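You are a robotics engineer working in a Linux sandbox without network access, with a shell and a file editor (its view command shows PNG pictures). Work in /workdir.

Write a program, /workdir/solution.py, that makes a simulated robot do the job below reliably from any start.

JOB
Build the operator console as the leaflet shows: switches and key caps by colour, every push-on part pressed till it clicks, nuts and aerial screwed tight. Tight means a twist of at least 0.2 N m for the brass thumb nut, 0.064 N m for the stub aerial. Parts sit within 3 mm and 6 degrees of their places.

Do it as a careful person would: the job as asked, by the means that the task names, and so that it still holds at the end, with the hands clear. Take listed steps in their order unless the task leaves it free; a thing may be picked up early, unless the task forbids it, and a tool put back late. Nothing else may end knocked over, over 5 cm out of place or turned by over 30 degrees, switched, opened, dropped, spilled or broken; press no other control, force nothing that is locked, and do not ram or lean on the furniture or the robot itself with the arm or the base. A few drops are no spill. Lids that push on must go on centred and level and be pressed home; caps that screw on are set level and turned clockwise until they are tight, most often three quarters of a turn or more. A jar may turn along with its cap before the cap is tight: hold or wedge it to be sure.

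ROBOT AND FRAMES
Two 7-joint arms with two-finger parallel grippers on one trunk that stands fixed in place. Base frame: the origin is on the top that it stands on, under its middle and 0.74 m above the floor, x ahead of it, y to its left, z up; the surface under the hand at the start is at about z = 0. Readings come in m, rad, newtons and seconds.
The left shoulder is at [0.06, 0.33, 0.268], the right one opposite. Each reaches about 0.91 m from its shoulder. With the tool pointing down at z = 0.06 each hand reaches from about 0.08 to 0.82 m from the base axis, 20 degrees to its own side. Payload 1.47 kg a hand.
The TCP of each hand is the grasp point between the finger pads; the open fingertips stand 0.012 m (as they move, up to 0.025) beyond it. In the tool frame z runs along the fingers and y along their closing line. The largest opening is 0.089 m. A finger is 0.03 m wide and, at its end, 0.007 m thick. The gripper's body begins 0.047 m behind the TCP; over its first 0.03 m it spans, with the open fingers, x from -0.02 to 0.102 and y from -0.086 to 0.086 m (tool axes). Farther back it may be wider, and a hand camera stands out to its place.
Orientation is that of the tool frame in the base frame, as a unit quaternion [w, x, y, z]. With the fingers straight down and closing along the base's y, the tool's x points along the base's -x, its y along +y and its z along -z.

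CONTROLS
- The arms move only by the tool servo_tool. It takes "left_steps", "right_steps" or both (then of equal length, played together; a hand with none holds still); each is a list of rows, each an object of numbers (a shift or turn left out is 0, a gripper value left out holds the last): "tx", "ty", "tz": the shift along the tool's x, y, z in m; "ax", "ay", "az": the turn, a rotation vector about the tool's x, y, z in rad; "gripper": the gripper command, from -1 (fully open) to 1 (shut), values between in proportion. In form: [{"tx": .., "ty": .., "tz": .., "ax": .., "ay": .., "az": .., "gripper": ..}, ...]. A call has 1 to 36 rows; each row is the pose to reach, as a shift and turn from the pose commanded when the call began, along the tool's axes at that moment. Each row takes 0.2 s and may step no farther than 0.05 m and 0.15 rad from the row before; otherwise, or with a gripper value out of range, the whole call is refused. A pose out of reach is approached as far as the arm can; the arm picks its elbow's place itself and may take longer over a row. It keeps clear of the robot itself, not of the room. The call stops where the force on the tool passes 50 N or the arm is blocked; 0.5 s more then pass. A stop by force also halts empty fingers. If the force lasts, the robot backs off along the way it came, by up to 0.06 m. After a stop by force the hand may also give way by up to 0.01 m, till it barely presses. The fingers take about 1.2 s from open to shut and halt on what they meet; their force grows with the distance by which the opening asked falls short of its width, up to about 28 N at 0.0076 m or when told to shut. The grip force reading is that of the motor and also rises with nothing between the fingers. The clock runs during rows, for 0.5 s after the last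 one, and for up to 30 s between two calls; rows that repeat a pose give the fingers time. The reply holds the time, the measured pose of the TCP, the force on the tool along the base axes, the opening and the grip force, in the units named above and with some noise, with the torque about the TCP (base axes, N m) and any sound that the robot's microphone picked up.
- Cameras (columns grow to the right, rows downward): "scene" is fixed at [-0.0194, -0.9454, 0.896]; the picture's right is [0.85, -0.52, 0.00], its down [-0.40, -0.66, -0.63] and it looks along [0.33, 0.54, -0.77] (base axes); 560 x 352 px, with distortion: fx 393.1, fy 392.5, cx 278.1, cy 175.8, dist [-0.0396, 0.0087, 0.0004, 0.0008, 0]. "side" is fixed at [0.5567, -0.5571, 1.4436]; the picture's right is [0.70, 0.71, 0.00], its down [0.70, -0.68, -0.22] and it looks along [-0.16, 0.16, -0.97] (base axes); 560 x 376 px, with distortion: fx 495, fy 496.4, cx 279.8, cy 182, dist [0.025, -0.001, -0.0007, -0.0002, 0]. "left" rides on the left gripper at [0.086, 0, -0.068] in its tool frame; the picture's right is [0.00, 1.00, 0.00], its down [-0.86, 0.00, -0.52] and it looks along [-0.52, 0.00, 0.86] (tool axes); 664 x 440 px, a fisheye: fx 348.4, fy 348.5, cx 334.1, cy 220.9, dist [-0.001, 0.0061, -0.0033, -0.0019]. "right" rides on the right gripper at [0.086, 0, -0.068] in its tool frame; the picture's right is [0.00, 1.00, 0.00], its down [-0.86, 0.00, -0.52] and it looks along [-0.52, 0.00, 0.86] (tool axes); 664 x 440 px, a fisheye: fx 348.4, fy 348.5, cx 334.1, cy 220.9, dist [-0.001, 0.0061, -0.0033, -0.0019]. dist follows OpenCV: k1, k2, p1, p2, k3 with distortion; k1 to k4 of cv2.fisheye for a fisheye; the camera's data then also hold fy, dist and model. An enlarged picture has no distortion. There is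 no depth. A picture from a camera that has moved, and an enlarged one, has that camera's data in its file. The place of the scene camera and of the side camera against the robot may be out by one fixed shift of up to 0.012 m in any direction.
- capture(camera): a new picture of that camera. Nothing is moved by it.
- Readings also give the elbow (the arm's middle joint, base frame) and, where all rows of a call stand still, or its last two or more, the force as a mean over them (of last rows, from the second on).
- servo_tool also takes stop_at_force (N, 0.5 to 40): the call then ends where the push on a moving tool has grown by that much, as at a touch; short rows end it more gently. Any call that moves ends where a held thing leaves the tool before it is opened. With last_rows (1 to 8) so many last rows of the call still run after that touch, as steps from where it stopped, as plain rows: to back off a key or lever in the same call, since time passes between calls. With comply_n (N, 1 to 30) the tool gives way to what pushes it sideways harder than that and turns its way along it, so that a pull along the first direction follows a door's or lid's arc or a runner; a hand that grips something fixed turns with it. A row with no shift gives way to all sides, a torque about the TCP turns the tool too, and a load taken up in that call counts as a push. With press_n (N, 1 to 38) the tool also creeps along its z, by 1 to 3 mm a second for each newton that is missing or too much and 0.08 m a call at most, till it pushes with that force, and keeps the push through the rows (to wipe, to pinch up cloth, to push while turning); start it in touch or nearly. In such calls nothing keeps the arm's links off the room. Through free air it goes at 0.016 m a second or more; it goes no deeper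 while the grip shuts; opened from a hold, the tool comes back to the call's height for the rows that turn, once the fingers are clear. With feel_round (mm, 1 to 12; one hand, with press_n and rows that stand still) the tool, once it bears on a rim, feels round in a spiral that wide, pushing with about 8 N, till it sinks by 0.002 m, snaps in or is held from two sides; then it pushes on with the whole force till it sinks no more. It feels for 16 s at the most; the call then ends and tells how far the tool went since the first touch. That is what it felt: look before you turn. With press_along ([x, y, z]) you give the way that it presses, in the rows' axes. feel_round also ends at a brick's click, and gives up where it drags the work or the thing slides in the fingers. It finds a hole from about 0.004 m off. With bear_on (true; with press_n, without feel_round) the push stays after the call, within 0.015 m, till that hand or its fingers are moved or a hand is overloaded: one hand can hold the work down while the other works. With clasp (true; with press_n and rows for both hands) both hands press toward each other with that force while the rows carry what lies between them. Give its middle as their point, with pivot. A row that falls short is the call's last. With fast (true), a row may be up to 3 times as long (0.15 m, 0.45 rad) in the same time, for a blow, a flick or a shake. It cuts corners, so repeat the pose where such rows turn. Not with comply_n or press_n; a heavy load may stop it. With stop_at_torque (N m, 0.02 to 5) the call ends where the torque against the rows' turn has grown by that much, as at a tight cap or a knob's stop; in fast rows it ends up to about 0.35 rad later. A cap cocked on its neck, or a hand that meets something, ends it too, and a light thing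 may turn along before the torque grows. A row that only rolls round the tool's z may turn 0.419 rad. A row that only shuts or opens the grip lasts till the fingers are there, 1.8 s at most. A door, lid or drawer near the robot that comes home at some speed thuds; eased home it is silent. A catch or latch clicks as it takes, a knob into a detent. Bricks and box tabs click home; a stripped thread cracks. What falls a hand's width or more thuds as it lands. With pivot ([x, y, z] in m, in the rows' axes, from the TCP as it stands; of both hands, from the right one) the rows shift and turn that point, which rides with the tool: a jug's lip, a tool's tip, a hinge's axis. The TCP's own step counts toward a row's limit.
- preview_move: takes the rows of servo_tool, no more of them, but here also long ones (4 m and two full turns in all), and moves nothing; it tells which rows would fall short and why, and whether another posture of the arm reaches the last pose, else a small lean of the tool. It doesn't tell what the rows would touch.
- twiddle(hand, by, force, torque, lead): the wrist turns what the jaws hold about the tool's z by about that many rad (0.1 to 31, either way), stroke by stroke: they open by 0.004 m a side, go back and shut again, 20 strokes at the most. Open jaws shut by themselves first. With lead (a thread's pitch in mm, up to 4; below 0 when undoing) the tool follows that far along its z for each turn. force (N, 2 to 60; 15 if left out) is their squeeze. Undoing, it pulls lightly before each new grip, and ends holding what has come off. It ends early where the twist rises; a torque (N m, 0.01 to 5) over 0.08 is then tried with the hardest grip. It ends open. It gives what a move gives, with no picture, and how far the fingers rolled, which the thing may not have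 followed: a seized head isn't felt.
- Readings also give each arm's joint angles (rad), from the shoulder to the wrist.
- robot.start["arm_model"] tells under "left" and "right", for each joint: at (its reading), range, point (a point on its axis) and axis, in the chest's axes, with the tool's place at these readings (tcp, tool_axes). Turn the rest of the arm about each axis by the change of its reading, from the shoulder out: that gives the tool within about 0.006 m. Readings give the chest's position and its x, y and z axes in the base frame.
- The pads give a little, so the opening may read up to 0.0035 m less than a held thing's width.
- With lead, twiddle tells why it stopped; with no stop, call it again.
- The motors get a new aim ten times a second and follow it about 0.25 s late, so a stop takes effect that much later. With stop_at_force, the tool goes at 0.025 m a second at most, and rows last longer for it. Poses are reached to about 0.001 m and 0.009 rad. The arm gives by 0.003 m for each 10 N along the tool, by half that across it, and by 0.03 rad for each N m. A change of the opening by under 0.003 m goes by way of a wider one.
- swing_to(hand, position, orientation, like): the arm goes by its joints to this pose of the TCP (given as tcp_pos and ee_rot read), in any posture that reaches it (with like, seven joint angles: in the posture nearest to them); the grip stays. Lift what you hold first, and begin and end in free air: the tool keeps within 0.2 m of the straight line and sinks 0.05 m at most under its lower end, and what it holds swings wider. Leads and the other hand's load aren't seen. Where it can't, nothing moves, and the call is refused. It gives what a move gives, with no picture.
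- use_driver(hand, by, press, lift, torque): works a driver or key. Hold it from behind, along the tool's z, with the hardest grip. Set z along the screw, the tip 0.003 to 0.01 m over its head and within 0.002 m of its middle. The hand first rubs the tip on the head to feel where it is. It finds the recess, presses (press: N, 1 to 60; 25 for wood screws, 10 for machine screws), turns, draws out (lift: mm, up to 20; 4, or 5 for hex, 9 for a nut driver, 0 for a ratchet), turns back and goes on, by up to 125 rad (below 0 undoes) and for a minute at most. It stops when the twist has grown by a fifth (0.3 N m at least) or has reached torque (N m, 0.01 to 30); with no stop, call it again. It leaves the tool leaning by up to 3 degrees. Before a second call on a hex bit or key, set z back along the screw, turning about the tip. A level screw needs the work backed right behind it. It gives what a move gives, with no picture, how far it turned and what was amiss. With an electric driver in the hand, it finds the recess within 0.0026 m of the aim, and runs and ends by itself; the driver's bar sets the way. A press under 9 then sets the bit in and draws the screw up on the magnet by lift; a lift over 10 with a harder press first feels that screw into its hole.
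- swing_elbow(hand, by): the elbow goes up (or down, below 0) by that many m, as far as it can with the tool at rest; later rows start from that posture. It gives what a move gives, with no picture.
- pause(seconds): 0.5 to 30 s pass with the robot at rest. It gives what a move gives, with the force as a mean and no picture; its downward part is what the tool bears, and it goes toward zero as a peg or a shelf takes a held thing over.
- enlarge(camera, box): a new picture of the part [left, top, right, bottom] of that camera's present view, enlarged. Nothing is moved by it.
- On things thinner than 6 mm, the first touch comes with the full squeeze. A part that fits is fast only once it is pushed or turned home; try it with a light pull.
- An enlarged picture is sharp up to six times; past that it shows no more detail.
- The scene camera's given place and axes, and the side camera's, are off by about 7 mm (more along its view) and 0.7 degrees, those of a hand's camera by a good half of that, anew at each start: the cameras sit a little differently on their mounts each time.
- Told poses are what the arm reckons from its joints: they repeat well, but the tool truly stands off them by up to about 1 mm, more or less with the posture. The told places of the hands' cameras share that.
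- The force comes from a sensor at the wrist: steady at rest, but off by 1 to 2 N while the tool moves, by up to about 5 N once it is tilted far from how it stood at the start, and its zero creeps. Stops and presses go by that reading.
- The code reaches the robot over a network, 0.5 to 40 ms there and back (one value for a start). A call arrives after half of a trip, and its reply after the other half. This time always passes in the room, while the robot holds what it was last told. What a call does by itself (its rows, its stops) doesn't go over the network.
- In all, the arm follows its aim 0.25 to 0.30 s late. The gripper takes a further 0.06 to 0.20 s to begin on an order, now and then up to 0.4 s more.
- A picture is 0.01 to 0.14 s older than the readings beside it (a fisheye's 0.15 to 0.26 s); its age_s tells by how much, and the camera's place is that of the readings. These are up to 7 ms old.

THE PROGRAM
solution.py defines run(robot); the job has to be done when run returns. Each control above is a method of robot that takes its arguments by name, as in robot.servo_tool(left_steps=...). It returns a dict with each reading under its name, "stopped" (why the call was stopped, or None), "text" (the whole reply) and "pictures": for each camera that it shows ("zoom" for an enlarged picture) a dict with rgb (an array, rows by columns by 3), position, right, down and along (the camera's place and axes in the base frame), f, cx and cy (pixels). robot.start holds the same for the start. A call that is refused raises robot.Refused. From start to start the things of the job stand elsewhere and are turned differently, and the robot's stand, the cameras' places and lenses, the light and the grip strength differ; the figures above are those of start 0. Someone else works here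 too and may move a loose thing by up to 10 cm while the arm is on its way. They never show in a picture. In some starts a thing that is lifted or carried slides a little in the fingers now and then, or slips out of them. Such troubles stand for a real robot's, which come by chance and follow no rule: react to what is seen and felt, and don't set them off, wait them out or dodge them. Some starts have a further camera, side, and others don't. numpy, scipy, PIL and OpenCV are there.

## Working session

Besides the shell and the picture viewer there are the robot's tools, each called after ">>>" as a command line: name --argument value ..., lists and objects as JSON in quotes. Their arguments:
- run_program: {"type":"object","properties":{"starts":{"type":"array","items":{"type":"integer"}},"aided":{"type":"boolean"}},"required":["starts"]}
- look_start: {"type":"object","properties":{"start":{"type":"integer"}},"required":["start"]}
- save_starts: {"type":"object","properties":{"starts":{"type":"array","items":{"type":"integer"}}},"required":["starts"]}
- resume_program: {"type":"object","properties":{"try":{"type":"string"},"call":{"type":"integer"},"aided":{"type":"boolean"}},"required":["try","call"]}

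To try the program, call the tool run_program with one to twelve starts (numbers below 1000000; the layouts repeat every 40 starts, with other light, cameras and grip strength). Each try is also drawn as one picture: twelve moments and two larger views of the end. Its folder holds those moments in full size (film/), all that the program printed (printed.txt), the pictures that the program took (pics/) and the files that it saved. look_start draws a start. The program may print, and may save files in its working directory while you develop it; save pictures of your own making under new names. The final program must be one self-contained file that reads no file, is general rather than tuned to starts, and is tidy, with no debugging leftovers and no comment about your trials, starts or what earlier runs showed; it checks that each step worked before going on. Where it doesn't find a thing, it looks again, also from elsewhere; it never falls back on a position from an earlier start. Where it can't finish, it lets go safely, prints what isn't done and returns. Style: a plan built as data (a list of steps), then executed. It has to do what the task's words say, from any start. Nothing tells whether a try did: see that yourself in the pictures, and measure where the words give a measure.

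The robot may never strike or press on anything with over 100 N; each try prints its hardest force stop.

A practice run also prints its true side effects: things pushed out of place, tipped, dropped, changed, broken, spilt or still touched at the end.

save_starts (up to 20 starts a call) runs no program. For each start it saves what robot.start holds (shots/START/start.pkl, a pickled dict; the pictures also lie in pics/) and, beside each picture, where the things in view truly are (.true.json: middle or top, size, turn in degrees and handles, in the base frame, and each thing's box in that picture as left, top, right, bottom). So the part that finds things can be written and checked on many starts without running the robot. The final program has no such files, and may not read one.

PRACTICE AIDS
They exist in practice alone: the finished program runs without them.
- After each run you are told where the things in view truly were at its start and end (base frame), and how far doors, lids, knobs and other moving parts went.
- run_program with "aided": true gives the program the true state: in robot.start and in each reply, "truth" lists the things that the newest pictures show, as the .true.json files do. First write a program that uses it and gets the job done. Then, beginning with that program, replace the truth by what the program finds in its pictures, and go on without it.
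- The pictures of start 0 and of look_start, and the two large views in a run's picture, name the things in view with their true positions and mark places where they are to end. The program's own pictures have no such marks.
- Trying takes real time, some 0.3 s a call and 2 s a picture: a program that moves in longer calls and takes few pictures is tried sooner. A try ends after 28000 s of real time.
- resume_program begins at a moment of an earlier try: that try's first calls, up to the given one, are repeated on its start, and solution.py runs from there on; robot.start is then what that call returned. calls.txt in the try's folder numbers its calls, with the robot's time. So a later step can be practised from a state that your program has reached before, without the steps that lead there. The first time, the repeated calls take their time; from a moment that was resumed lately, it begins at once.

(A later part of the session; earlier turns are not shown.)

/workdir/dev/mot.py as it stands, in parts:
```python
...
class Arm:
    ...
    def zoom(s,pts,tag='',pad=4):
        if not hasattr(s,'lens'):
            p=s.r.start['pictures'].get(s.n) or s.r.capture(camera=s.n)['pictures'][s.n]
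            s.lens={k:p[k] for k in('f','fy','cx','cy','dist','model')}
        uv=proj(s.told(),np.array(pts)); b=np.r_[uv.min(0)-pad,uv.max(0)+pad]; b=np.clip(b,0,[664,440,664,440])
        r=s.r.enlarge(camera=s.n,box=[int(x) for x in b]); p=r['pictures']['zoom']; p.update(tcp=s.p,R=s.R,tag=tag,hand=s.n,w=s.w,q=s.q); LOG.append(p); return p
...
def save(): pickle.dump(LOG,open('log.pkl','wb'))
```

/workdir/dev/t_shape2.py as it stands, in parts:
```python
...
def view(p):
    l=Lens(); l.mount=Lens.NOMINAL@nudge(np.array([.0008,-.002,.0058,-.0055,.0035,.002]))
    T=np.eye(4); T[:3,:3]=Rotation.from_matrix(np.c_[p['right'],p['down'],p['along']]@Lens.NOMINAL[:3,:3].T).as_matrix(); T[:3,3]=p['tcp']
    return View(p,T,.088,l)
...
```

```bash
cd /workdir && cat src/e_job.py src/z_debug.py dev/build.sh dev/lg.sh dev/view.py dev/load.py
```

```text
# ------------------------------------------------------------------------------ the plan

@dataclass
class Step:
    part: str
    seat: tuple             # of the part's foot, in the shell's frame
    entry: float            # height of the foot at which the part first meets the console
    fixing: str             # 'click', 'lay' or 'screw'
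    yaw: float = 0.0
    torque: float = 0.0     # N m, for screwed parts

    @property
    def place(self):
        return pose(*np.multiply(self.seat, MM), self.yaw)


PLAN = [
    *(Step('motor', (x, 47, 8.5), 14, 'click') for x in (-68, 68)),
    Step('battery', (0, 47, 8.5), 13, 'lay', yaw=QUARTER),
    Step('board', (0, -26, 10), 22, 'lay'),
    Step('encoder', (68, -2, 13), 17, 'click'),
    Step('joystick', (-72, -22, 13), 17, 'click'),
    *(Step(f'{colour} switch', (x, -44, 13), 17, 'click') for colour, x in KEYS.items()),
    Step('plate', (0, 0, 30.5), 49, 'lay'),
    *(Step('nut', (x, 30, 33.5), 44, 'screw', torque=0.2) for x in (-112, 112)),
    *(Step(f'{colour} cap', (x, -44, 36), 44, 'click') for colour, x in KEYS.items()),
    Step('knob', (68, -2, 36), 46, 'click'),
    Step('grip', (-72, -22, 38), 49, 'click'),
    Step('aerial', (60, 94, 21.5), 29, 'screw', torque=0.064),
]

SURVEY = [(0.23, -0.15), (0.52, -0.15), (0.52, -0.45), (0.50, -0.75), (0.23, -0.75), (0.25, -0.45),
          (0.23, 0.15), (0.52, 0.15), (0.52, 0.45), (0.25, 0.45)]
ROOMY = 0.012           # a gap that is ample
NARROW = 0.002          # the least gap that the fingers go into
CARRY_HEIGHT = 0.065    # of a carried part's foot
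HOVER_HEIGHT = 0.08     # of the empty fingertips
JAW_PLAY = 0.012        # how much wider than a part the jaws open to take it


@dataclass
class Grasp:
    hand: Hand
    stance: np.ndarray
    held: np.ndarray        # the part's pose in the tool frame
    cost: float


# ------------------------------------------------------------------------------ the work

class Builder:
    def __init__(self, robot):
        self.robot, self.bench = robot, Bench()
        self.hands = [Hand(robot, 'right'), Hand(robot, 'left')]
        self.random = np.random.default_rng(0)

    # ---- getting about

    def gaps(self, hand, stances, opening=None, load=None, without=None):
        spheres = hand_spheres(hand.opening if opening is None else opening)
        if load:
            spheres = np.vstack([spheres, load_spheres(load.name, load.place)])
        return self.bench.clearances(stances, spheres, without)

    def routes(self, hand, goal):
        """Clear ways to the goal, the shortest first: straight, or through one or two other stances."""
        start = hand.stance
        least = min(ROOMY, 0.8 * self.gaps(hand, [start, goal], load=hand.load).min())

        def detour(share):
            via = start + share * (goal - start)
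            via[:3] += self.random.normal(0, [0.1, 0.1, 0.04]) * self.random.uniform(0.3, 1.5)
            via[2] = max(via[2], min(start[2], goal[2]))
            via[3] = self.random.choice([start[3], goal[3], hand.bearing(via) + self.random.uniform(0.6, 5.7)])
            return via

        def length(stances):
            return norm(np.diff(hand.between([start, start, *stances]), axis=0) * [1, 1, 1, 0.1, 0.1], axis=1).sum()

        def candidates():
            yield [goal]
            for shares in ([0.5], [0.15, 0.85]):
                yield from sorted(([*map(detour, shares), goal] for _ in range(250)), key=length)

        for stances in candidates():
            path = hand.between([start, *stances], 0.015, 0.08)
            if hand.reach_to_spare(path) > min(0, hand.reach_to_spare(start)) - 0.002:
                if all(self.gaps(hand, path[first::4], load=hand.load).min() > least
                       for first in range(min(4, len(path)))):
                    yield stances

    def rise(self, hand):
        """Lifts the hand, or the part in it, above the things on the bench."""
        lowest = hand.aim[2, 3] - fingertip_reach(hand.opening) - HOVER_HEIGHT
        if hand.load:
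            lowest = (hand.aim @ hand.load.place)[2, 3] - CARRY_HEIGHT
        if lowest < -0.003:
            hand.move(raised(hand.stance, -lowest), shift=0.02)

    def go(self, hand, goal, then=()):
        """Travels to the goal if it, and the stances that are to follow, can be reached."""
        other = self.hands[hand is self.hands[0]]
        if norm(other.stance[:3] - other.rest[:3]) > 0.02 and goal is not hand.rest:
            self.park(other)
        self.rise(hand)
        for _, stances in zip(range(3), self.routes(hand, goal)):
            if hand.can_follow([*stances, *then]):
                hand.move(*stances)
                return True
        return False

    def park(self, hand):
        if not self.go(hand, hand.rest):
            hand.follow([raised(hand.stance, 0.33 - hand.stance[2])])
            hand.swing(hand.rest)

    # ---- looking

    def observe(self, point, distance, hands=None, heading=None):
        """A view of the point and what lies around it, from as straight above as can be."""
        point, options = np.r_[point[:2], 0.0], []
        for hand in hands or self.hands:
            for turn in np.arange(-2.4, 2.5, 0.6):
                for pitch in (0.75, 0.55, 0.36, 0.18, 0):
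                    stance = vantage(point, distance, hand.bearing(point) + np.pi + turn, pitch)
                    off = turn if heading is None else 5 * wrap(stance[3] - heading)
                    cost = abs(pitch - LOOK_ANGLE) + 0.1 * abs(off) + norm(point[:2] - hand.shoulder)
                    if hand.reach_to_spare(stance) > 0.02:
                        options.append((cost, hand, stance))
        options = [option for option in sorted(options, key=lambda option: option[0])
                   if self.gaps(option[1], option[2], WIDEST)[0] > 2 * ROOMY]
        for _, hand, stance in options[:6]:
            if self.go(hand, stance):
                if hand.opening < WIDEST - 0.005:
                    hand.set_jaws(WIDEST)
                return hand.look(point, 0.52 * distance)
        return None

    def survey(self):
        """Finds the shell and all that lies around it, and calibrates the cameras on the way."""
        bench = self.bench
        for hand in self.hands:
            hand.move(raised(hand.stance, max(0.35 - hand.stance[2], 0)))
            hand.swing(hand.rest)
        views = [view for spot in SURVEY if (view := self.observe(spot, 0.42))]
        for hand in self.hands:
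            near = [view.image[::8, ::8] for view in views if view.lens is hand.lens][:2]
            hand.lens.grey = np.percentile(near, 45, axis=(0, 1, 2))
        bench.shell = bench.find_large('shell', views)
        if bench.shell is None:
            raise Mishap('the shell was not found')
        bench.note_large(views)
        for hand in self.hands[::-1]:
            self.calibrate(hand, views)
        bench.note_large(views)
        for leaflet in bench.named('leaflet'):
            beside = [self.observe(apply(leaflet.place, [x, 0, 0]), 0.36) for x in (0.3, -0.3)]
            views += [view for view in beside if view]
        for view in views:
            bench.scan(view, view.eye, 0.36)

    def calibrate(self, hand, views):
        """Finds how the camera truly sits on the hand, by viewing one large thing from all round."""
        subject = self.bench.shell
        if norm(subject.middle[:2] - hand.shoulder) > 0.62:
            subject = min([subject, *self.bench.named('plate'), *self.bench.named('board')],
                          key=lambda thing: abs(norm(thing.middle[:2] - hand.shoulder) - 0.4))
        close = []
        for turn, pitch, distance in ((-2.3, 0, 0.2), (-1.1, 0.4, 0.3), (0, 0, 0.3), (1.1, 0.4, 0.22), (2.3, 0, 0.26)):
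            stance = vantage(subject.middle, distance, hand.bearing(subject.middle) + np.pi + turn, pitch)
            if hand.reach_to_spare(stance) > 0 and self.gaps(hand, stance)[0] > 2 * ROOMY and self.go(hand, stance):
                close.append(hand.look(subject.middle, 0.15))
        if len(close) > 1:
            for reach in (0.02, 0.004):
                subject.place, agreed = align(close, [subject.body], [0.01, 0.01, 3e-4, 1e-3, 1e-3, 0.05], reach,
                                              0.004, mount_spread=[0.005] * 3 + [0.008] * 3)

    def find(self, name):
        """The likeliest loose part of that name; it is sought anew if none is known."""
        bench = self.bench
        spots = sorted(SURVEY, key=lambda spot: norm(spot - bench.shell.middle[:2]))
        spots = bench.clues + spots + [np.add(spot, (0.08, 0.15)) for spot in spots]
        bench.clues = []
        while not bench.named(name):
            if not spots:
                raise Mishap(f'the {name} was not found')
            spot = spots.pop(0)
            view = self.observe(np.add(spot[:2], self.random.normal(0, 0.015, 2)), 0.38)
            if view and KINDS[name].large:
                bench.note_large([view], [name])
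            elif view:
                bench.scan(view, view.eye, 0.36)
        return bench.named(name)

    # ---- choosing how to hold a part

    def grasps(self, hand, thing, pitches):
        """The ways in which the hand can take the thing from where it stands."""
        kind = thing.kind
        count = {0: 16, 4: 4}.get(kind.turns, 2)
        for turn in np.arange(count) * 2 * np.pi / count:
            heading = yaw_of(thing.place) * bool(kind.turns) + turn
            for pitch in pitches:
                # A leaning finger takes the part nearer to its lower corner.
                aside = 0 if kind.large else -0.016 * pitch
                corner = (0.0048 if kind.large else 0.0025) + (0.0155 - abs(aside)) * abs(np.sin(pitch))
                tips = apply(thing.place, kind.hold) * [1, 1, 0] + [0, 0, max(kind.tips, corner)]
                turned = tool_at([0, 0, 0, heading, pitch])
                stance = np.r_[tips - apply(turned, [aside, 0, fingertip_reach(kind.width)]), heading, pitch]
                path = np.array([raised(stance, by) for by in (0, 0.012, 0.03, 0.07)])
                spare = hand.reach_to_spare(path)
                if spare < 0:
                    continue
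                gap = self.bench.clearances(path, hand_spheres(kind.width + JAW_PLAY), thing).min()
                if gap > NARROW:
                    place = thing.place if kind.turns in (1, 2) else pose(*thing.middle, heading)
                    cost = 3 * max(0, 1 - gap / ROOMY) + max(0, 1 - spare / 0.04) + 2 * abs(pitch)
                    cost += 0.15 * abs(hand.twist(stance)) + self.random.uniform(0, 0.2)
                    yield Grasp(hand, stance, inv(tool_at(stance)) @ place, cost)

    def seatings(self, hand, step, held):
        """The stances, best first, in which the hand can bring a part so held to its seat."""
        kind, options = KINDS[step.part], []
        count = kind.turns or 12
        for turn in np.arange(count) * 2 * np.pi / count:
            stance = stance_of(self.bench.shell.place @ step.place @ pose(0, 0, 0, turn) @ inv(held))
            path = np.array([raised(stance, by) for by in (0, 0.012, 0.03, 0.06)])
            spare = hand.reach_to_spare(path)
            if spare > 0:
                gap = self.bench.clearances(path, hand_spheres(kind.width + 0.006)).min()
                ease = abs(hand.twist(stance)) * (1 if step.fixing == 'screw' else 0.15)
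                if gap > 0:
                    options.append((3 * max(0, 1 - gap / 0.006) + max(0, 1 - spare / 0.06) + ease, stance))
        return sorted(options, key=lambda option: option[0])

    def direct_grasps(self, thing, step):
        """The grasps, best first, from which the part can go straight to its seat."""
        options = []
        for hand in self.hands:
            seatings = None
            for grasp in self.grasps(hand, thing, (0, 0.25, -0.25) if thing.kind.large else (0,)):
                if seatings is None or thing.kind.large:
                    seatings = self.seatings(hand, step, grasp.held)
                if seatings:
                    grasp.cost += seatings[0][0] + 0.3 * (norm(hand.stance[:3] - hand.rest[:3]) < 0.02)
                    options.append(grasp)
        return sorted(options, key=lambda grasp: grasp.cost)

    def any_grasps(self, thing):
        options = [grasp for hand in self.hands for grasp in self.grasps(hand, thing, (0, 0.25, -0.25, 0.5, -0.5))]
        return sorted(options, key=lambda grasp: grasp.cost)

    # ---- handling

    def measure(self, hand, thing):
        """Looks closely at the thing and its neighbours; raises a mishap if it has gone."""
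        bench = self.bench
        bench.things.remove(thing)
        if thing.kind.large:
            view = hand.look(thing.middle, 0.16)
            place, agreed = align([view], [thing.body], ON_BENCH, 0.008, 0.003, bench.screens())
            found = [Thing(thing.name, place, agreed)] * int(agreed > 0.55)
            bench.things += found
        else:
            view = hand.look(thing.middle, 0.075)
            bench.things = [other for other in bench.things if norm(other.middle - thing.middle) > 0.02]
            bench.scan(view, thing.middle, 0.085)
            found = [other for other in bench.named(thing.name) if norm(other.middle - thing.middle) < 0.02]
        if not found:
            bench.clues.append(thing.middle)
            raise Mishap(f'the {thing.name} is not where it was')
        return found[0]

    def pick(self, thing, choices):
        """Takes the thing by the best of the grasps that choices gives for it; returns the hand."""
        opening = thing.kind.width + JAW_PLAY
        for grasp in choices(thing)[:6]:
            hand = grasp.hand
            above = raised(grasp.stance, HOVER_HEIGHT - thing.kind.tips + 0.05 * thing.kind.large)
            self.rise(hand)
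            hand.set_jaws(opening + 0.02)
            if self.go(hand, above, then=[grasp.stance]):
                break
        else:
            return None
        thing = self.measure(hand, thing)
        alike = [option for option in choices(thing) if option.hand is hand
                 and norm(wrap(option.stance[3:] - grasp.stance[3:])) < 0.2]
        if not alike:
            raise Mishap(f'the {thing.name} must be taken another way')
        grasp = alike[0]
        hand.set_jaws(opening)
        hand.move(raised(grasp.stance, 0.055 - thing.kind.tips))
        if not hand.follow([grasp.stance], 0.01, stop_at_force=7):
            raise Mishap(f'the fingers met something beside the {thing.name}')
        hand.set_jaws(0)
        if abs(hand.opening + 0.001 - thing.kind.width) > 0.0035:
            hand.set_jaws(opening)
            raise Mishap(f'the fingers did not close on the {thing.name}')
        self.bench.things.remove(thing)
        held = inv(hand.tool) @ tool_at(grasp.stance) @ grasp.held
        # The jaws centre the part and square it to themselves.
        hand.load = Thing(thing.name, grasp.held.copy())
< truncated lines 304-333 >
...                      continue
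                    options = self.direct_grasps(thing, step)
                    if options and options[0].cost < 2.2 and self.go(hand, path[-1], then=[stance]):
                        hand.move(raised(stance, 0.015))
                        hand.follow([raised(stance, -0.003)], 0.002, stop_at_force=3)
                        self.release(hand, JAW_PLAY)
                        bench.things.append(thing)
                        self.rise(hand)
                        return
        raise Mishap(f'there is no room to put the {load.name} down')

    def fetch(self, step):
        """Gets the step's part into a hand that can seat it, by way of the bench if need be."""
        for _ in range(3):
            thing = self.find(step.part)[0]
            options = self.direct_grasps(thing, step)
            if options and options[0].cost < 3.2:
                if hand := self.pick(thing, lambda thing: self.direct_grasps(thing, step)):
                    return hand
            hand = self.pick(thing, self.any_grasps)
            if hand is None:
                raise Mishap(f'the {step.part} cannot be reached')
            self.set_down(hand, step)
        raise Mishap(f'no good hold on the {step.part} was found')

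    def line_up(self, hand, step):
        """Brings the held part over its seat, looks at both, and returns the stance that seats it."""
        bench, load = self.bench, hand.load
        lift = max(step.entry + 16 - step.seat[2], 28) * MM
        for _, stance in self.seatings(hand, step, load.place)[:4]:
            if self.go(hand, raised(stance, max(lift, CARRY_HEIGHT - step.seat[2] * MM)), then=[stance]):
                break
        else:
            raise Mishap(f'the seat of the {step.part} cannot be reached')
        hand.move(raised(stance, lift))
        seat = (bench.shell.place @ step.place)[:3, 3]
        view = hand.look(seat + [0, 0, lift / 2], 0.16 if load.kind.large else 0.05)
        gap = 0.003 if load.kind.large else 0.001
        expected = view.tool @ load.place
        place, agreed = align([view], [(load.kind.solids, expected)], [0.002, 0.0005, 0.002, 0.005, 0.03, 0.01],
                              0.003, gap, bench.console())
        trace('held', agreed, step_of(inv(expected) @ place), view=view, bodies=[(load.kind.solids, place)])
        shell, agreed = align([view], bench.console(), [0.002, 0.002, 1e-5, 1e-5, 1e-5, 0.003], 0.003, 2 * gap,
                              [(load.kind.solids, place)])
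        trace('seat', agreed, step_of(inv(bench.shell.place @ step.place) @ shell @ step.place))
        turn = inv(bench.shell.place) @ tool_at(stance)
        if agreed > 0.4:
            bench.shell.place = shell
        trace('', view=view, bodies=bench.console())
        stance = stance_of(bench.shell.place @ turn)
        return stance

    def insert(self, hand, step, stance):
        hand.move(raised(stance, (step.entry - step.seat[2] + 3) * MM))
        miss = step_of(inv(tool_at(raised(stance, (step.entry - step.seat[2] + 3) * MM))) @ hand.tool)
        trace('miss', miss)
        def say(tag):
            trace(tag, 'gap', round((hand.tool[2, 3] - stance[2]) / MM, 1), 'xy', ((hand.tool[:2, 3] - stance[:2]) / MM).round(1), 'F', hand.read('ft_force'), 'T', hand.read('ft_torque'), 'w', hand.opening, extra(hand))
        hand.follow([raised(stance, -0.003)], 0.0015, stop_at_force=3)
        say('touch')
        clicked = hand.heard_click
        if step.fixing == 'screw':
            hand.press(5); say('press5')
            for i in range(3):
                hand.reading = self.robot.twiddle(hand=hand.name, by=25, force=15, torque=1.4 * step.torque, lead=1.25)
                hand.aim = hand.tool
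                say('twiddle')
                if hand.reading['stopped']: break
            hand.load = None
        else:
            for force in (7, 12, 20, 28, 36):
                if clicked: break
                clicked = hand.press(force); say(f'press{force}')
            if not clicked:
                hand.follow([raised(hand.stance, 0.005)], 0.001); say('pull')
                hand.follow([raised(stance, -0.003)], 0.0015, stop_at_force=3); say('back')
            self.release(hand, 0.006)
        hand.move(raised(hand.stance, 0.035), shift=0.01)
        bench = self.bench
        place = bench.shell.place @ step.place
        view = hand.look(place[:3, 3] + [0, 0, .01], 0.16 if KINDS[step.part].large else 0.04)
        got, agreed = align([view], [(KINDS[step.part].solids, place)], [3e-4, 3e-4, 0.005, 1e-3, 1e-3, 0.02], 0.005, 0.003 if KINDS[step.part].large else 0.001, bench.console())
        trace('after', agreed, step_of(inv(place) @ got), view=view, bodies=[(KINDS[step.part].solids, got)])

    def carry_out(self, step):
        hand = self.fetch(step)
        self.insert(hand, step, self.line_up(hand, step))
        self.bench.fitted.append(Thing(step.part, step.place))
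        self.rise(hand)


def run(robot):
    builder = Builder(robot)
    builder.survey()
    for step in PLAN:
        trace('=====', step.part)
        for attempt in range(3):
            try:
                builder.carry_out(step)
                break
            except Mishap as mishap:
                print(f'{step.part}: {mishap}')
                for hand in builder.hands:
                    if hand.load:
                        builder.set_down(hand, step)
    for hand in builder.hands:
        builder.park(hand)


# ---- debug
import pickle, time as _time, traceback as _tb, os as _os
_LOG = open('log.txt', 'w', buffering=1); _T0 = _time.time(); _STATE = {}; _VIEWS = []
_os.makedirs('v', exist_ok=True)
def _fmt(a):
    if isinstance(a, np.ndarray) and a.shape == (6,): return f'{(a[:3]*1000).round(1).tolist()}mm {(a[3:]*1000).round().astype(int).tolist()}mrad'
    if isinstance(a, np.ndarray): return str(a.round(3).tolist())
    if isinstance(a, float): return f'{a:.4g}' if abs(a) < .1 else f'{a:.2f}'
    return str(a)
def trace(*a, view=None, bodies=()):
    if view is not None:
        view.rec.setdefault('bodies', []).append([(s, p.copy()) for s, p in bodies]); view.rec['tag'] += ' ' + str(a[0]); view.rec['mount'] = view.lens.mount.copy()
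    if a[0]: print(f"[{_STATE.get('t', 0):.0f}/{_time.time()-_T0:.0f}]", *map(_fmt, a), *([f"v{view.rec['i']}"] if view is not None else []), file=_LOG)
def extra(hand): return [l for l in hand.reading['text'].split('\n') if not l.startswith(('left_', 'right_', 'chest', 'time_s')) and 'joints allow' not in l and 'changed by as much' not in l]
_look = Hand.look
def _look2(self, point, radius):
    v = _look(self, point, radius); p = _STATE['zoom']; i = len(_VIEWS); cv2.imwrite(f'v/{i}.png', p['rgb'][:, :, ::-1])
    v.rec = dict(i=i, f=p['f'], cx=p['cx'], cy=p['cy'], tool=v.tool, w=self.opening, hand=self.name, mount=self.lens.mount.copy(), grey=self.lens.grey, tag='', t=_STATE.get('t'), point=np.array(point), load=self.load and (self.load.name, self.load.place.copy()), q=self.read('joint angles'))
    _VIEWS.append(v.rec); return v
Hand.look = _look2
def _wrap(cls, name, after):
    f = getattr(cls, name)
    def g(self, *a, **k):
        try: r = f(self, *a, **k)
        except Mishap as e: trace(name, 'MISHAP', e); raise
        after(self, r, *a, **k); return r
    setattr(cls, name, g)
_d = lambda t: f'{t.name}({t.middle[0]:.3f},{t.middle[1]:.3f},{np.degrees(yaw_of(t.place)):.0f};{t.score:.2f})'
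_wrap(Builder, 'calibrate', lambda s, r, h, *a: trace('mount', h.name, step_of(inv(Lens.NOMINAL) @ h.lens.mount), _d(s.bench.shell), s.bench.shell.middle))
_wrap(Builder, 'survey', lambda s, r: trace('survey', *map(_d, [t for t in s.bench.things if t.name != 'clutter'])))
_wrap(Builder, 'measure', lambda s, r, h, t: trace('measured', _d(r), 'moved', ((r.middle - t.middle)[:2] * 1000).round(1), f'v{len(_VIEWS)-1}'))
_wrap(Builder, 'pick', lambda s, r, *a: trace('picked', *((r.name, 'w', r.opening, 'gf', float(r.read('grasp_force')), r.stance.round(2), 'q', r.read('joint angles').round(1).tolist()) if r else ('NONE',))))
_wrap(Builder, 'go', lambda s, r, h, g, **k: r or trace('no way', h.name, g))
_wrap(Builder, 'set_down', lambda s, r, h, *a: trace('set down', _d(s.bench.things[-1])))
_wrap(Builder, 'observe', lambda s, r, p, *a, **k: s.bench.shell and trace('observe', np.array(p[:2]), r and f"v{r.rec['i']}"))
class _Spy:
    def __init__(s, r): s._r = r; s.start = r.start; s.Refused = r.Refused
    def __getattr__(s, n):
        def f(**k):
            r = getattr(s._r, n)(**k); _STATE['t'] = r.get('time_s', _STATE.get('t', 0)); _STATE['n'] = _STATE.get('n', 0) + 1
            if n == 'enlarge': _STATE['zoom'] = r['pictures']['zoom']
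            if n == 'preview_move' and 'short' in r['text']: trace('preview', r['text'][:200])
            odd = [l for l in r['text'].split('\n') if l.startswith('heard') and 'snap' not in l]
            if odd or (r['stopped'] and 'stop_at_force' not in k and n != 'twiddle'): trace('!!', n, r['stopped'], odd)
            return r
        return f
_init = Builder.__init__
def _init2(self, robot): _STATE['b'] = self; _init(self, robot)
Builder.__init__ = _init2
_co = Builder.carry_out
def _co2(self, step):
    _STATE.setdefault('snaps', []).append(pickle.dumps(dict(call=_STATE['n'], step=next(i for i, s in enumerate(PLAN) if s is step), shell=self.bench.shell.place, things=[(t.name, t.place, t.score) for t in self.bench.things], fitted=[(t.name, t.place) for t in self.bench.fitted], lens=[(h.lens.mount, h.lens.grey) for h in self.hands])))
    trace('call', _STATE['n']); return _co(self, step)
Builder.carry_out = _co2
_run = run
def run(robot):
    try: _run(_Spy(robot))
    except Exception: print(_tb.format_exc()[-900:]); trace(_tb.format_exc())
    finally:
        for r in _VIEWS: r['bodies'] = [[([s.__dict__ for s in so], p) for so, p in b] for b in r.get('bodies', [])]
        pickle.dump(dict(views=_VIEWS, snaps=_STATE.get('snaps'), grey={h.name: h.lens.grey for h in _STATE['b'].hands}), open('log.pkl', 'wb')); trace('end')
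#!/bin/bash
cd /workdir; cat src/[a-z]_*.py > solution.py; python3 -m py_compile solution.py && echo built $(wc -l < solution.py)
#!/bin/bash
# lg.sh run [grep -v pattern]
grep -v "${2:-call \|observe\|preview\|] miss \|survey\|missed\|] seat\|press[123][0-9]\|pull\|back}" /workdir/runs/$1/log.txt | sed -e 's/ T \[[^]]*\]//; s/ q \[.*//; s/^\[[0-9]*\/[0-9]*\] //; s/, /,/g; s/ w 0\.[0-9]* \[\]//; s/mrad//; s/ gf .*//' | cut -c1-${3:-200} | awk '/^=====/{printf "\n%s ", $0; next}{printf "| %s ", $0}END{print ""}'
# usage: view.py run ids...  -> tmp/view.png
from load import *
from PIL import Image, ImageDraw
def rundata(run):
    d=glob.glob(f'/workdir/runs/{run}*')[0] if '_' not in run else f'/workdir/runs/{run}'
    return d,pickle.load(open(d+'/log.pkl','rb'))
def getview(d,L,i,lens=None):
    r=L['views'][i]; rgb=np.array(Image.open(f'{d}/v/{i}.png').convert('RGB'))
    if lens is None:
        lens=Lens(); lens.mount=r['mount']; lens.grey=L['grey'][r['hand']]
    v=View(dict(rgb=rgb,f=r['f'],cx=r['cx'],cy=r['cy']),r['tool'],r['w'],lens); v.rgb=rgb; v.rec=r; return v
def solids(ds):
    o=[]
    for dd in ds:
        s=Solid.__new__(Solid); s.__dict__.update(dd); o.append(s)
    return o
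def draw(v,groups,size=760,gap=0.001):
    im=Image.fromarray(v.rgb); k=size/max(im.size); im=im.resize((int(im.size[0]*k),int(im.size[1]*k)),Image.LANCZOS); dr=ImageDraw.Draw(im)
    for g,c in zip(groups,['magenta','cyan','lime','red']*3):
        try: pts,px,_,_=expected_edges(v,g,[],gap)
        except Exception as e: continue
        for x,y in (px+.5)*k-.5: dr.point([(x,y),(x+1,y)],fill=c)
    dr.text((4,4),f"{v.rec['i']} {v.rec['tag']}",fill='yellow'); return im
def sheet(ims,name='/workdir/tmp/view.png',cols=2):
    cols=min(cols,len(ims)); w=max(i.size[0] for i in ims); h=max(i.size[1] for i in ims)
    S=Image.new('RGB',(w*cols,h*((len(ims)+cols-1)//cols)))
    for k,i in enumerate(ims): S.paste(i,(w*(k%cols),h*(k//cols)))
    S.save(name)
def snap(L,k):
    s=pickle.loads(L['snaps'][k]); b=Bench(); b.shell=Thing('shell',s['shell']); b.things=[Thing(*t) for t in s['things']]; b.fitted=[Thing(*t) for t in s['fitted']]; return s,b
if __name__=='__main__':
    d,L=rundata(sys.argv[1]); ids=[int(a) for a in sys.argv[2:]]; n=len(ids); cols=1 if n==1 else 2 if n<=4 else 3 if n<=9 else 4; size=[1000,760,520,400][cols-1]
    ims=[]
    for i in ids:
        v=getview(d,L,i); G=[[(solids(so),p) for so,p in b] for b in v.rec['bodies']]
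        if os.environ.get('RAW'): G=[]
        ims.append(draw(v,G,size,0.002))
    sheet(ims,cols=cols)
class FakeRobot:
    start={f'{n}_{k}':v for n in('left','right') for k,v in dict(tcp_pos=[.3,0,.3],ee_rot=[0,0,1,0],gripper_width=.088).items()}
    def capture(s,camera): return dict(pictures={camera:None})
def builder(L,k):
    s,b=snap(L,k); B=Builder(FakeRobot()); B.bench=b
    for h,(m,g) in zip(B.hands,s['lens']): h.lens.mount=m; h.lens.grey=g; h.aim=tool_at(h.rest)
    return s,B
def culprit(bench,stance,spheres,without=None):
    T=tool_at(stance); C=apply(T,spheres[:,:3]); best=(9,)
    names=['feet']+[t.name for t in bench.things if t is not without]+['wall','shell']+[t.name for t in bench.fitted]
    for n,(so,pl) in zip(names,bench.scene(without)):
        for j,s in enumerate(so):
            g=s.distance(apply(inv(pl),C))-spheres[:,3]; i=g.argmin()
            if g[i]<best[0]: best=(round(g[i]*1000,1),n,j,(spheres[i]*1000).round().tolist()) if g[i]*1000<best[0] else best
            if g[i]*1000<best[0]: best=(round(g[i]*1000,1),n,j,(spheres[i]*1000).round().tolist())
    return best
import sys,pickle,glob,types,os
sys.path.insert(0,'/workdir/dev')
import numpy as np, faulthandler; faulthandler.enable()
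np.set_printoptions(precision=4,suppress=True,linewidth=160)
src=''.join(open(f).read() for f in sorted(glob.glob('/workdir/src/[a-y]_*.py')))
open('/workdir/dev/main.py','w').write(src)
from main import *
import main
from truth import truth
def oldviews(run):
    L=pickle.load(open(f'/workdir/runs/{run}/log.pkl','rb')); lens={'left':Lens(),'right':Lens()}; V=[]
    for p in L:
        T=np.eye(4); T[:3,:3]=Rotation.from_matrix(np.c_[p['right'],p['down'],p['along']]@Lens.NOMINAL[:3,:3].T).as_matrix(); T[:3,3]=p['tcp']
        v=View(p,T,p['w'],lens[p['hand']]); v.rgb=p['rgb']; v.tag=p['tag']; V.append(v)
    for l in lens.values():
        vs=[v for v in V if v.lens is l][:2]
        if vs: l.grey=np.percentile(np.vstack([v.image[:500:4,::4].reshape(-1,3) for v in vs]),45,0)
    return V
TN={'battery pack':'battery','circuit board':'board','face plate':'plate','rumble motor':'motor','brass thumb nut':'nut','joystick module':'joystick','joystick grip':'grip','encoder module':'encoder','speed knob':'knob'}
def tr(s): return [(TN.get(t['name'],t['name'].replace(' key','')),np.array(t['centre']),np.radians(t['yaw'])) for t in truth(s)]
RUNS=[os.path.basename(r) for r in sorted(glob.glob('/workdir/runs/01[01]_start*'))]
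```

```bash
cd /workdir && sed -n 296,338p src/e_job.py; ls runs
```

```text
        hand.set_jaws(0)
        if abs(hand.opening + 0.001 - thing.kind.width) > 0.0035:
            hand.set_jaws(opening)
            raise Mishap(f'the fingers did not close on the {thing.name}')
        self.bench.things.remove(thing)
        held = inv(hand.tool) @ tool_at(grasp.stance) @ grasp.held
        # The jaws centre the part and square it to themselves.
        hand.load = Thing(thing.name, grasp.held.copy())
        hand.load.place[[0, 2], 3] = held[[0, 2], 3]
        self.rise(hand)
        return hand

    def release(self, hand, play):
        hand.load = None
        hand.set_jaws(hand.opening + play)
        hand.aim = hand.tool

    def set_down(self, hand, step):
        """Stands the held part on a free spot from which it can be taken to its seat."""
        load, bench = hand.load, self.bench
        here = hand.aim @ load.place
        spots = [(x, y) for x in np.arange(0.12, 0.5, 0.03)
                 for y in bench.shell.middle[1] + np.arange(-0.42, 0.43, 0.03)]
        spots.sort(key=lambda spot: norm(spot - here[:2, 3]) + 0.5 * norm(spot - bench.shell.middle[:2]))
        footprint = load_spheres(load.name, np.diag([-1.0, 1, -1, 1]))
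        for room in (0.029, 0.018, 0.008):
            for spot in spots:
                for yaw in yaw_of(here) + np.array([0, 1, -1, 2, -2, 3, -3, 4]) * np.pi / 4:
                    if bench.clearances([*spot, 0, yaw, 0], footprint)[0] < room:
                        if load.kind.large:
                            continue
                        break
                    thing = Thing(load.name, pose(*spot, 0, yaw))
                    stance = stance_of(thing.place @ inv(load.place))
                    path = np.array([raised(stance, by) for by in (0, 0.03, CARRY_HEIGHT)])
                    if (hand.reach_to_spare(path) < 0.015
                            or self.gaps(hand, path, load.kind.width + JAW_PLAY).min() < min(room, ROOMY)):
                        continue
                    options = self.direct_grasps(thing, step)
                    if options and options[0].cost < 2.2 and self.go(hand, path[-1], then=[stance]):
                        hand.move(raised(stance, 0.015))
                        hand.follow([raised(stance, -0.003)], 0.002, stop_at_force=3)
                        self.release(hand, JAW_PLAY)
003_start0
004_start0
005_start0
006_start0
007_start0
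008_start0
009_start0
010_start0
010_start1
010_start2
010_start3
011_start10
011_start12
011_start16
011_start17
011_start18
011_start26
011_start34
011_start35
011_start8
011_start9
012_start0
013_start0
014_start0
015_start0
015_start10
015_start12
015_start3
```

```bash
cd /workdir && python3 -c "
from PIL import Image
import glob
fs=sorted(glob.glob('runs/003_start0/pics/00[1-6]_zoom.png'))+sorted(glob.glob('runs/005_start0/pics/*zoom.png'))[:3]
print(fs)
ims=[Image.open(f).convert('RGB') for f in fs]
print([i.size for i in ims])
S=Image.new('RGB',(1500,1200))
for k,i in enumerate(ims[:9]):
    i.thumbnail((500,400)); S.paste(i,(500*(k%3),400*(k//3)))
S.save('tmp/view.png')"
```

```text
['runs/003_start0/pics/001_zoom.png', 'runs/003_start0/pics/002_zoom.png', 'runs/003_start0/pics/003_zoom.png', 'runs/003_start0/pics/004_zoom.png', 'runs/003_start0/pics/005_zoom.png', 'runs/003_start0/pics/006_zoom.png', 'runs/005_start0/pics/003_zoom.png', 'runs/005_start0/pics/004_zoom.png', 'runs/005_start0/pics/005_zoom.png']
[(664, 664), (560, 350), (560, 375), (664, 664), (664, 664), (664, 664), (664, 664), (664, 664), (664, 664)]
```

View /workdir/tmp/view.png

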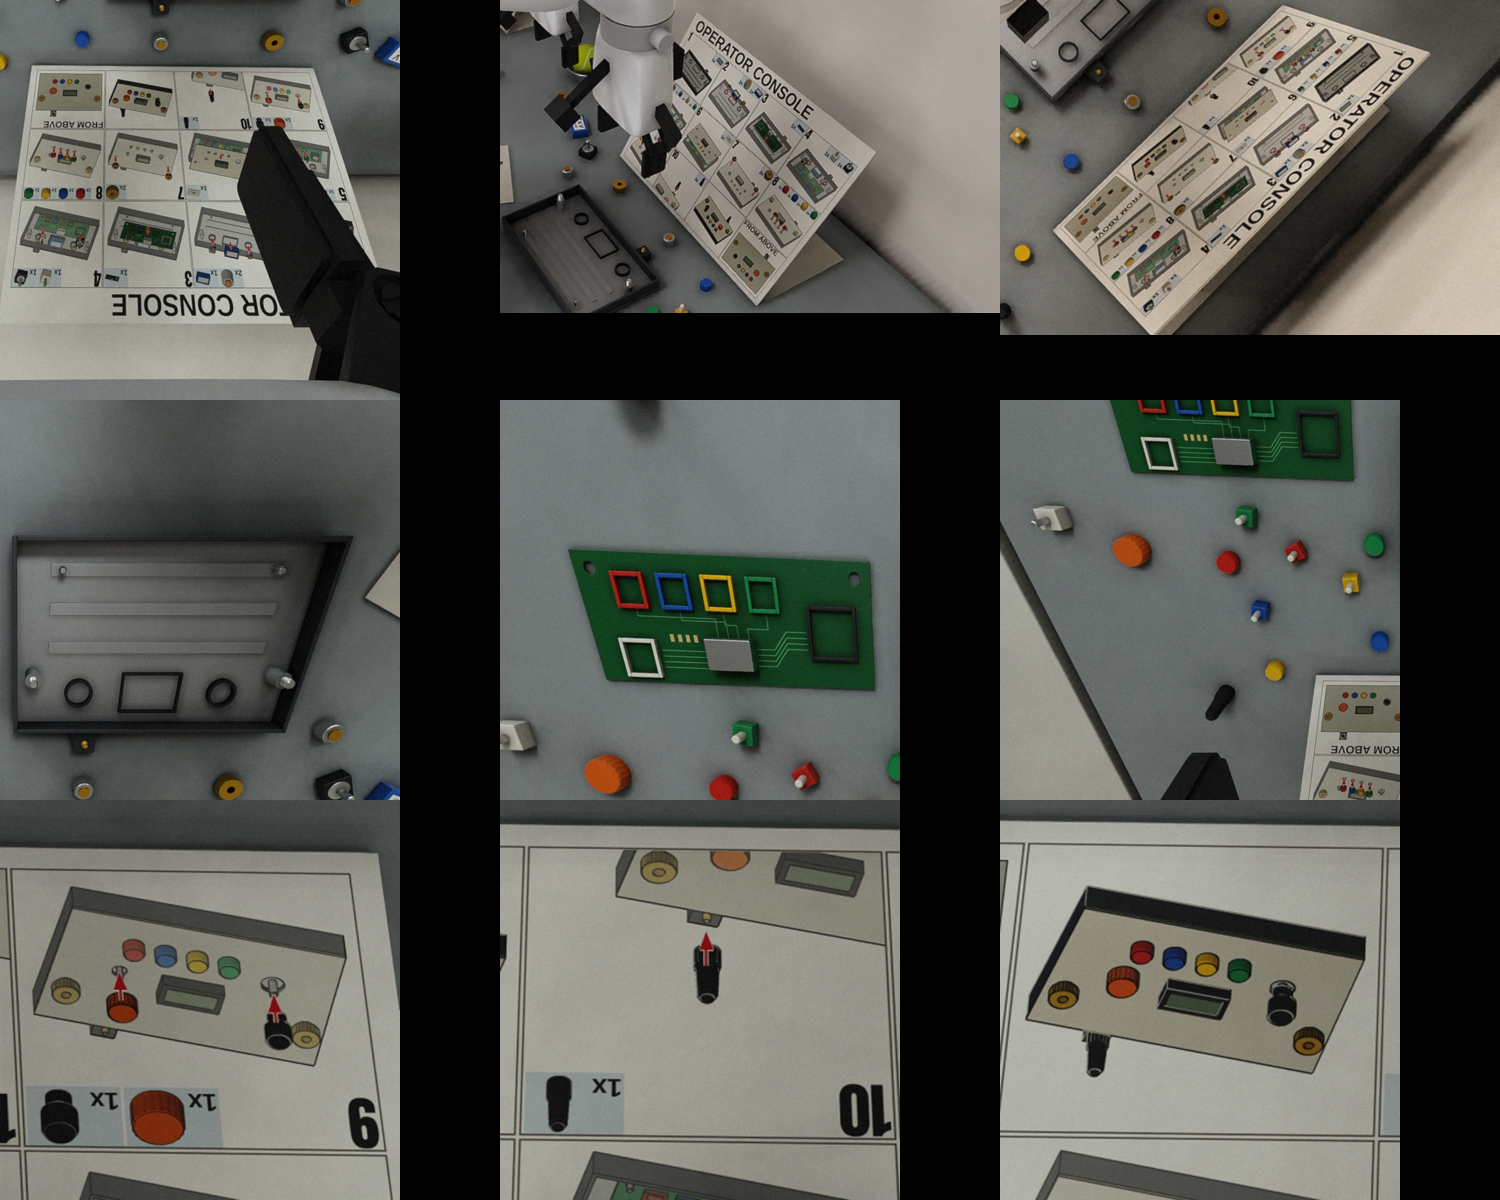

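```bash
cd /workdir && ls runs/005_start0/pics runs/004_start0/pics | grep png | tr '\n' ' '; python3 -c "
from PIL import Image
import glob
fs=sorted(glob.glob('runs/005_start0/pics/*zoom.png'))[3:15]
S=Image.new('RGB',(1600,1200))
for k,f in enumerate(fs):
    i=Image.open(f).convert('RGB').rotate(180); i.thumbnail((400,400)); S.paste(i,(400*(k%4),400*(k//4)))
print(fs)
S.save('tmp/view.png')"
```

```text
000_left.png 000_right.png 000_scene.png 000_side.png 003_right.png 004_zoom.png 000_left.png 000_right.png 000_scene.png 000_side.png 003_zoom.png 004_zoom.png 005_zoom.png 006_zoom.png 007_zoom.png 008_zoom.png 009_zoom.png 010_zoom.png 013_right.png 014_zoom.png 015_zoom.png 016_zoom.png 017_zoom.png ['runs/005_start0/pics/006_zoom.png', 'runs/005_start0/pics/007_zoom.png', 'runs/005_start0/pics/008_zoom.png', 'runs/005_start0/pics/009_zoom.png', 'runs/005_start0/pics/010_zoom.png', 'runs/005_start0/pics/014_zoom.png', 'runs/005_start0/pics/015_zoom.png', 'runs/005_start0/pics/016_zoom.png', 'runs/005_start0/pics/017_zoom.png']
```

View /workdir/tmp/view.png

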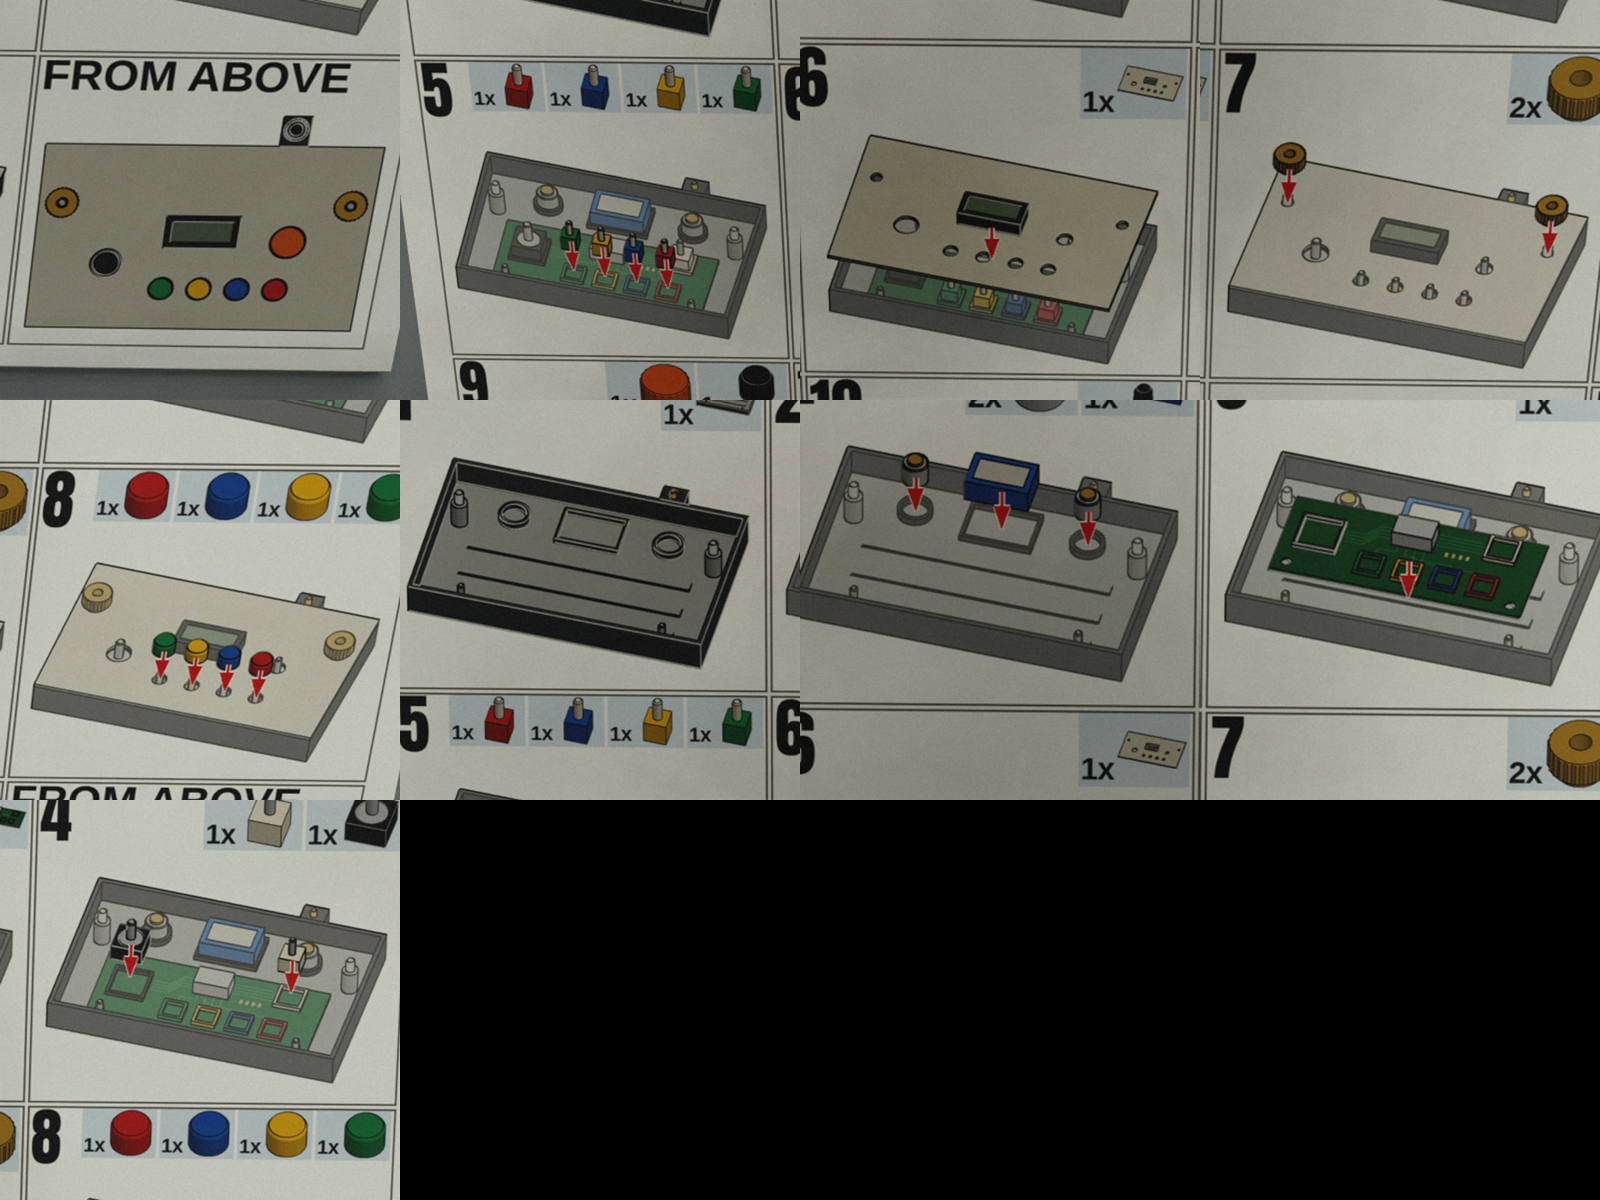

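```bash
cd /workdir && grep -h "=====\|] miss \|] touch\|] press7\|] press12\|] held" runs/015_start3/log.txt | sed -e 's/ T \[[^]]*\]//; s/^\[[0-9]*\/[0-9]*\] //; s/, /,/g' | cut -c1-120 | awk '/^=====/{printf "\n%s ", $2; next}{printf "| %s ", $0}END{print ""}' | sed 's/ w 0\.[0-9]*//g; s/\[\]//g; s/mrad//g' | cut -c1-400; tail -3 runs/015_start3/calls.txt; sed -n 100,112p runs/015_start3/calls.txt | cut -c1-200
```

```text
motor 
motor | held 0.57 [2.9,-1.1,-2.3]mm [2,-34,0] v26 | miss [0.7,-0.3,-0.1]mm [1,1,3] | touch gap -1.70 xy [0.2,-0.7] F [-0.3,-0.8,-1.7] ['heard: snap'] 
battery | held 0.80 [1.0,1.3,-0.2]mm [0,-52,-15] v29 | miss [-0.6,-0.3,-0.2]mm [0,-2,1] | touch gap -1.80 xy [-0.3,-0.5] F [0.0,-0.9,0.5]  | press7 gap -1.80 xy [0.2,-0.8] F [-1.6,0.9,6.1]  | press12 gap -1.70 xy [0.1,-0.7] F [-2.3,2.7,10.1]  
board | held 0.80 [-1.4,-0.3,1.1]mm [-1,-9,6] v32 | miss [0.1,0.4,-0.2]mm [0,-4,5] | touch gap 10.50 xy [0.7,0.3] F [-0.3,0.0,-0.6]  | press7 gap 4.40 xy [0.6,-0.8] F [0.8,-2.4,-0.2]  | press12 gap -1.40 xy [0.5,-0.4] F [-3.0,-3.4,9.3]  
encoder | held 0.37 [-2.3,-1.0,2.6]mm [7,16,-11] v35 | miss [0.1,-0.1,0.2]mm [-3,-2,1] | touch gap 2.80 xy [0.2,-0.5] F [0.0,0.0,0.1]  | press7 gap 2.40 xy [0.8,-1.7] F [-0.6,0.6,7.0]  | press12 gap 2.50 xy [1.0,-2.6] F [-0.9,1.8,11.7]  
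joystick | held 0.56 [-1.4,-1.1,1.7]mm [3,4,-3] v38 | miss [-0.3,-0.3,0.2]mm [1,2,1] | touch gap 2.90 xy [0.4,0.2] F [-0.2,0.1,0.2]  | press7 gap 2.70 xy [0.5,0.1] F [-0.5,2.6,6.6]  | press12 gap 2.60 xy [1.2,-0.7] F [-1.3,2.7,10.5]  
red | held 0.31 [1.9,-0.4,-2.6]mm [1,6,-1] v41 | miss [-0.2,0.4,0.7]mm [-1,2,4] | touch gap -0.80 xy [-0.8,-0.2] F [-0.6,0.4,-0.5] ['heard: snap'] 
blue | held 0.23 [-0.4,-0.3,0.9]mm [0,13,4] v44 | miss [-0.2,0.0,-0.3]mm [-1,-2,0] | touch gap 2.40 xy [0.6,0.2] F [-0.1,0.4,0.0]  | press7 gap -0.90 xy [0.4,-0.2] F [-0.2,-2.4,6.3] ['heard: snap'] 
yellow | held 0.31 [1.4,-0.3,-0.6]mm [0,-11,1] v47 | miss [0.4,-0.2,0.0]mm [1,1,4] | touch gap -0.70 xy [0.2,0.1] F [-0.8,0.0,-1.5] ['heard: snap'] 
green | held 0.54 [1.5,-0.1,-0.9]mm [-1,-16,2] v50 | miss [0.4,0.1,-0.1]mm [-3,2,5] | touch gap -0.20 xy [0.2,-0.3] F [-0.3,0.0,-1.4] ['heard: snap'] 
plate | held 0.89 [-1.1,-0.3,1.2]mm [-4,4,4] v53 | miss [0.2,-0.0,-0.1]mm [0,2,-1] | touch gap 11.60 xy [0.4,0.1] F [-0.9,0.2,-2.7]  | press7 gap 11.10 xy [0.7,0.1] F [-1.0,-2.6,4.6]  | press12 gap 10.30 xy [0.3,-0.0] F [-5.3,-3.9,10.6]  
nut | held 0.87 [-0.8,-0.2,0.8]mm [0,18,0] v82 | miss [0.1,0.0,0.3]mm [-1,2,-3] | touch gap 7.30 xy [0.1,-0.3] F [-0.4,0.1,0.2]  
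nut | held 0.88 [0.3,-1.2,-1.2]mm [4,12,0] v85 | miss [-0.4,-0.9,-0.6]mm [-2,1,2] | touch gap 7.20 xy [-0.3,-0.5] F [-0.6,-0.6,0.5]  
red | held 0.56 [-0.9,-0.1,1.9]mm [0,-32,0] v88 | miss [-0.1,-0.4,-0.2]mm [-1,7,2] | touch gap 5.50 xy [-0.2,0.3] F [-0.1,-0.5,0.4]  | press7 gap 0.70 xy [0.5,0.4] F [-1.3,-1.8,7.8]  | press12 gap -0.40 xy [0.4,-0.1] F [-0.8,-3.5,10.3] ['heard: snap'] 
blue | held 0.61 [-0.9,-0.2,2.0]mm [-1,-27,0] v91 | miss [0.3,0.4,0.1]mm [1,2,2] | touch gap 1.20 xy [-0.2,0.0] F [-0.5,0.2,-0.1]  | press7 gap -0.40 xy [0.6,0.5] F [-1.6,-1.8,6.0] ['heard: snap'] 
yellow | held 0.48 [-1.7,-0.2,2.8]mm [2,-41,0] v94 | miss [0.5,-0.2,0.5]mm [-3,2,-4] | touch gap 5.20 xy [0.1,0.4] F [-0.3,0.0,-0.3]  | press7 gap 0.10 xy [0.5,-0.1] F [-1.1,-1.7,6.4] ['heard: snap'] 
green | held 0.63 [-1.1,-0.1,2.0]mm [-1,-20,0] v97 | miss [0.1,0.0,0.6]mm [-4,1,2] | touch gap 1.50 xy [0.2,0.3] F [-0.1,0.1,0.8]  | press7 gap 1.20 xy [0.5,0.3] F [0.0,0.0,6.9]  | press12 gap 0.20 xy [0.5,0.5] F [-2.3,-3.5,12.6] ['heard: snap'] 
knob | held 0.53 [0.3,-0.7,0.3]mm [1,34,0] v139 | miss [-0.3,0.9,-0.7]mm [-1,1,5] | touch gap 1.60 xy [0.6,0.2] F [-0.2,0.0,0.0] ['heard: snap'] 
grip | held 0.90 [-1.1,-0.2,2.1]mm [1,-70,0] v142 | miss [0.2,0.1,1.1]mm [-3,-6,-1] | touch gap 1.10 xy [0.4,0.3] F [0.0,-0.2,-0.3] ['heard: snap'] 
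aerial | held 1.00 [-0.8,-0.2,0.8]mm [1,-9,0] v145 | miss [-0.5,0.2,-0.0]mm [3,2,0] | touch gap 2.20 xy [0.3,-0.4] F [0.5,-0.1,0.7]  
794 1425.2 s servo_tool
795 1425.2 s preview_move
796 1426.2 s servo_tool
100 134.2 s servo_tool
101 134.2 s enlarge
102 135.7 s servo_tool
103 136.6 s servo_tool
104 139.3 s servo_tool
105 140.6 s servo_tool
106 142.1 s servo_tool
107 142.2 s preview_move
108 143.7 s servo_tool
109 144.6 s servo_tool
110 144.6 s enlarge
111 145.7 s servo_tool
112 148.0 s servo_tool
```

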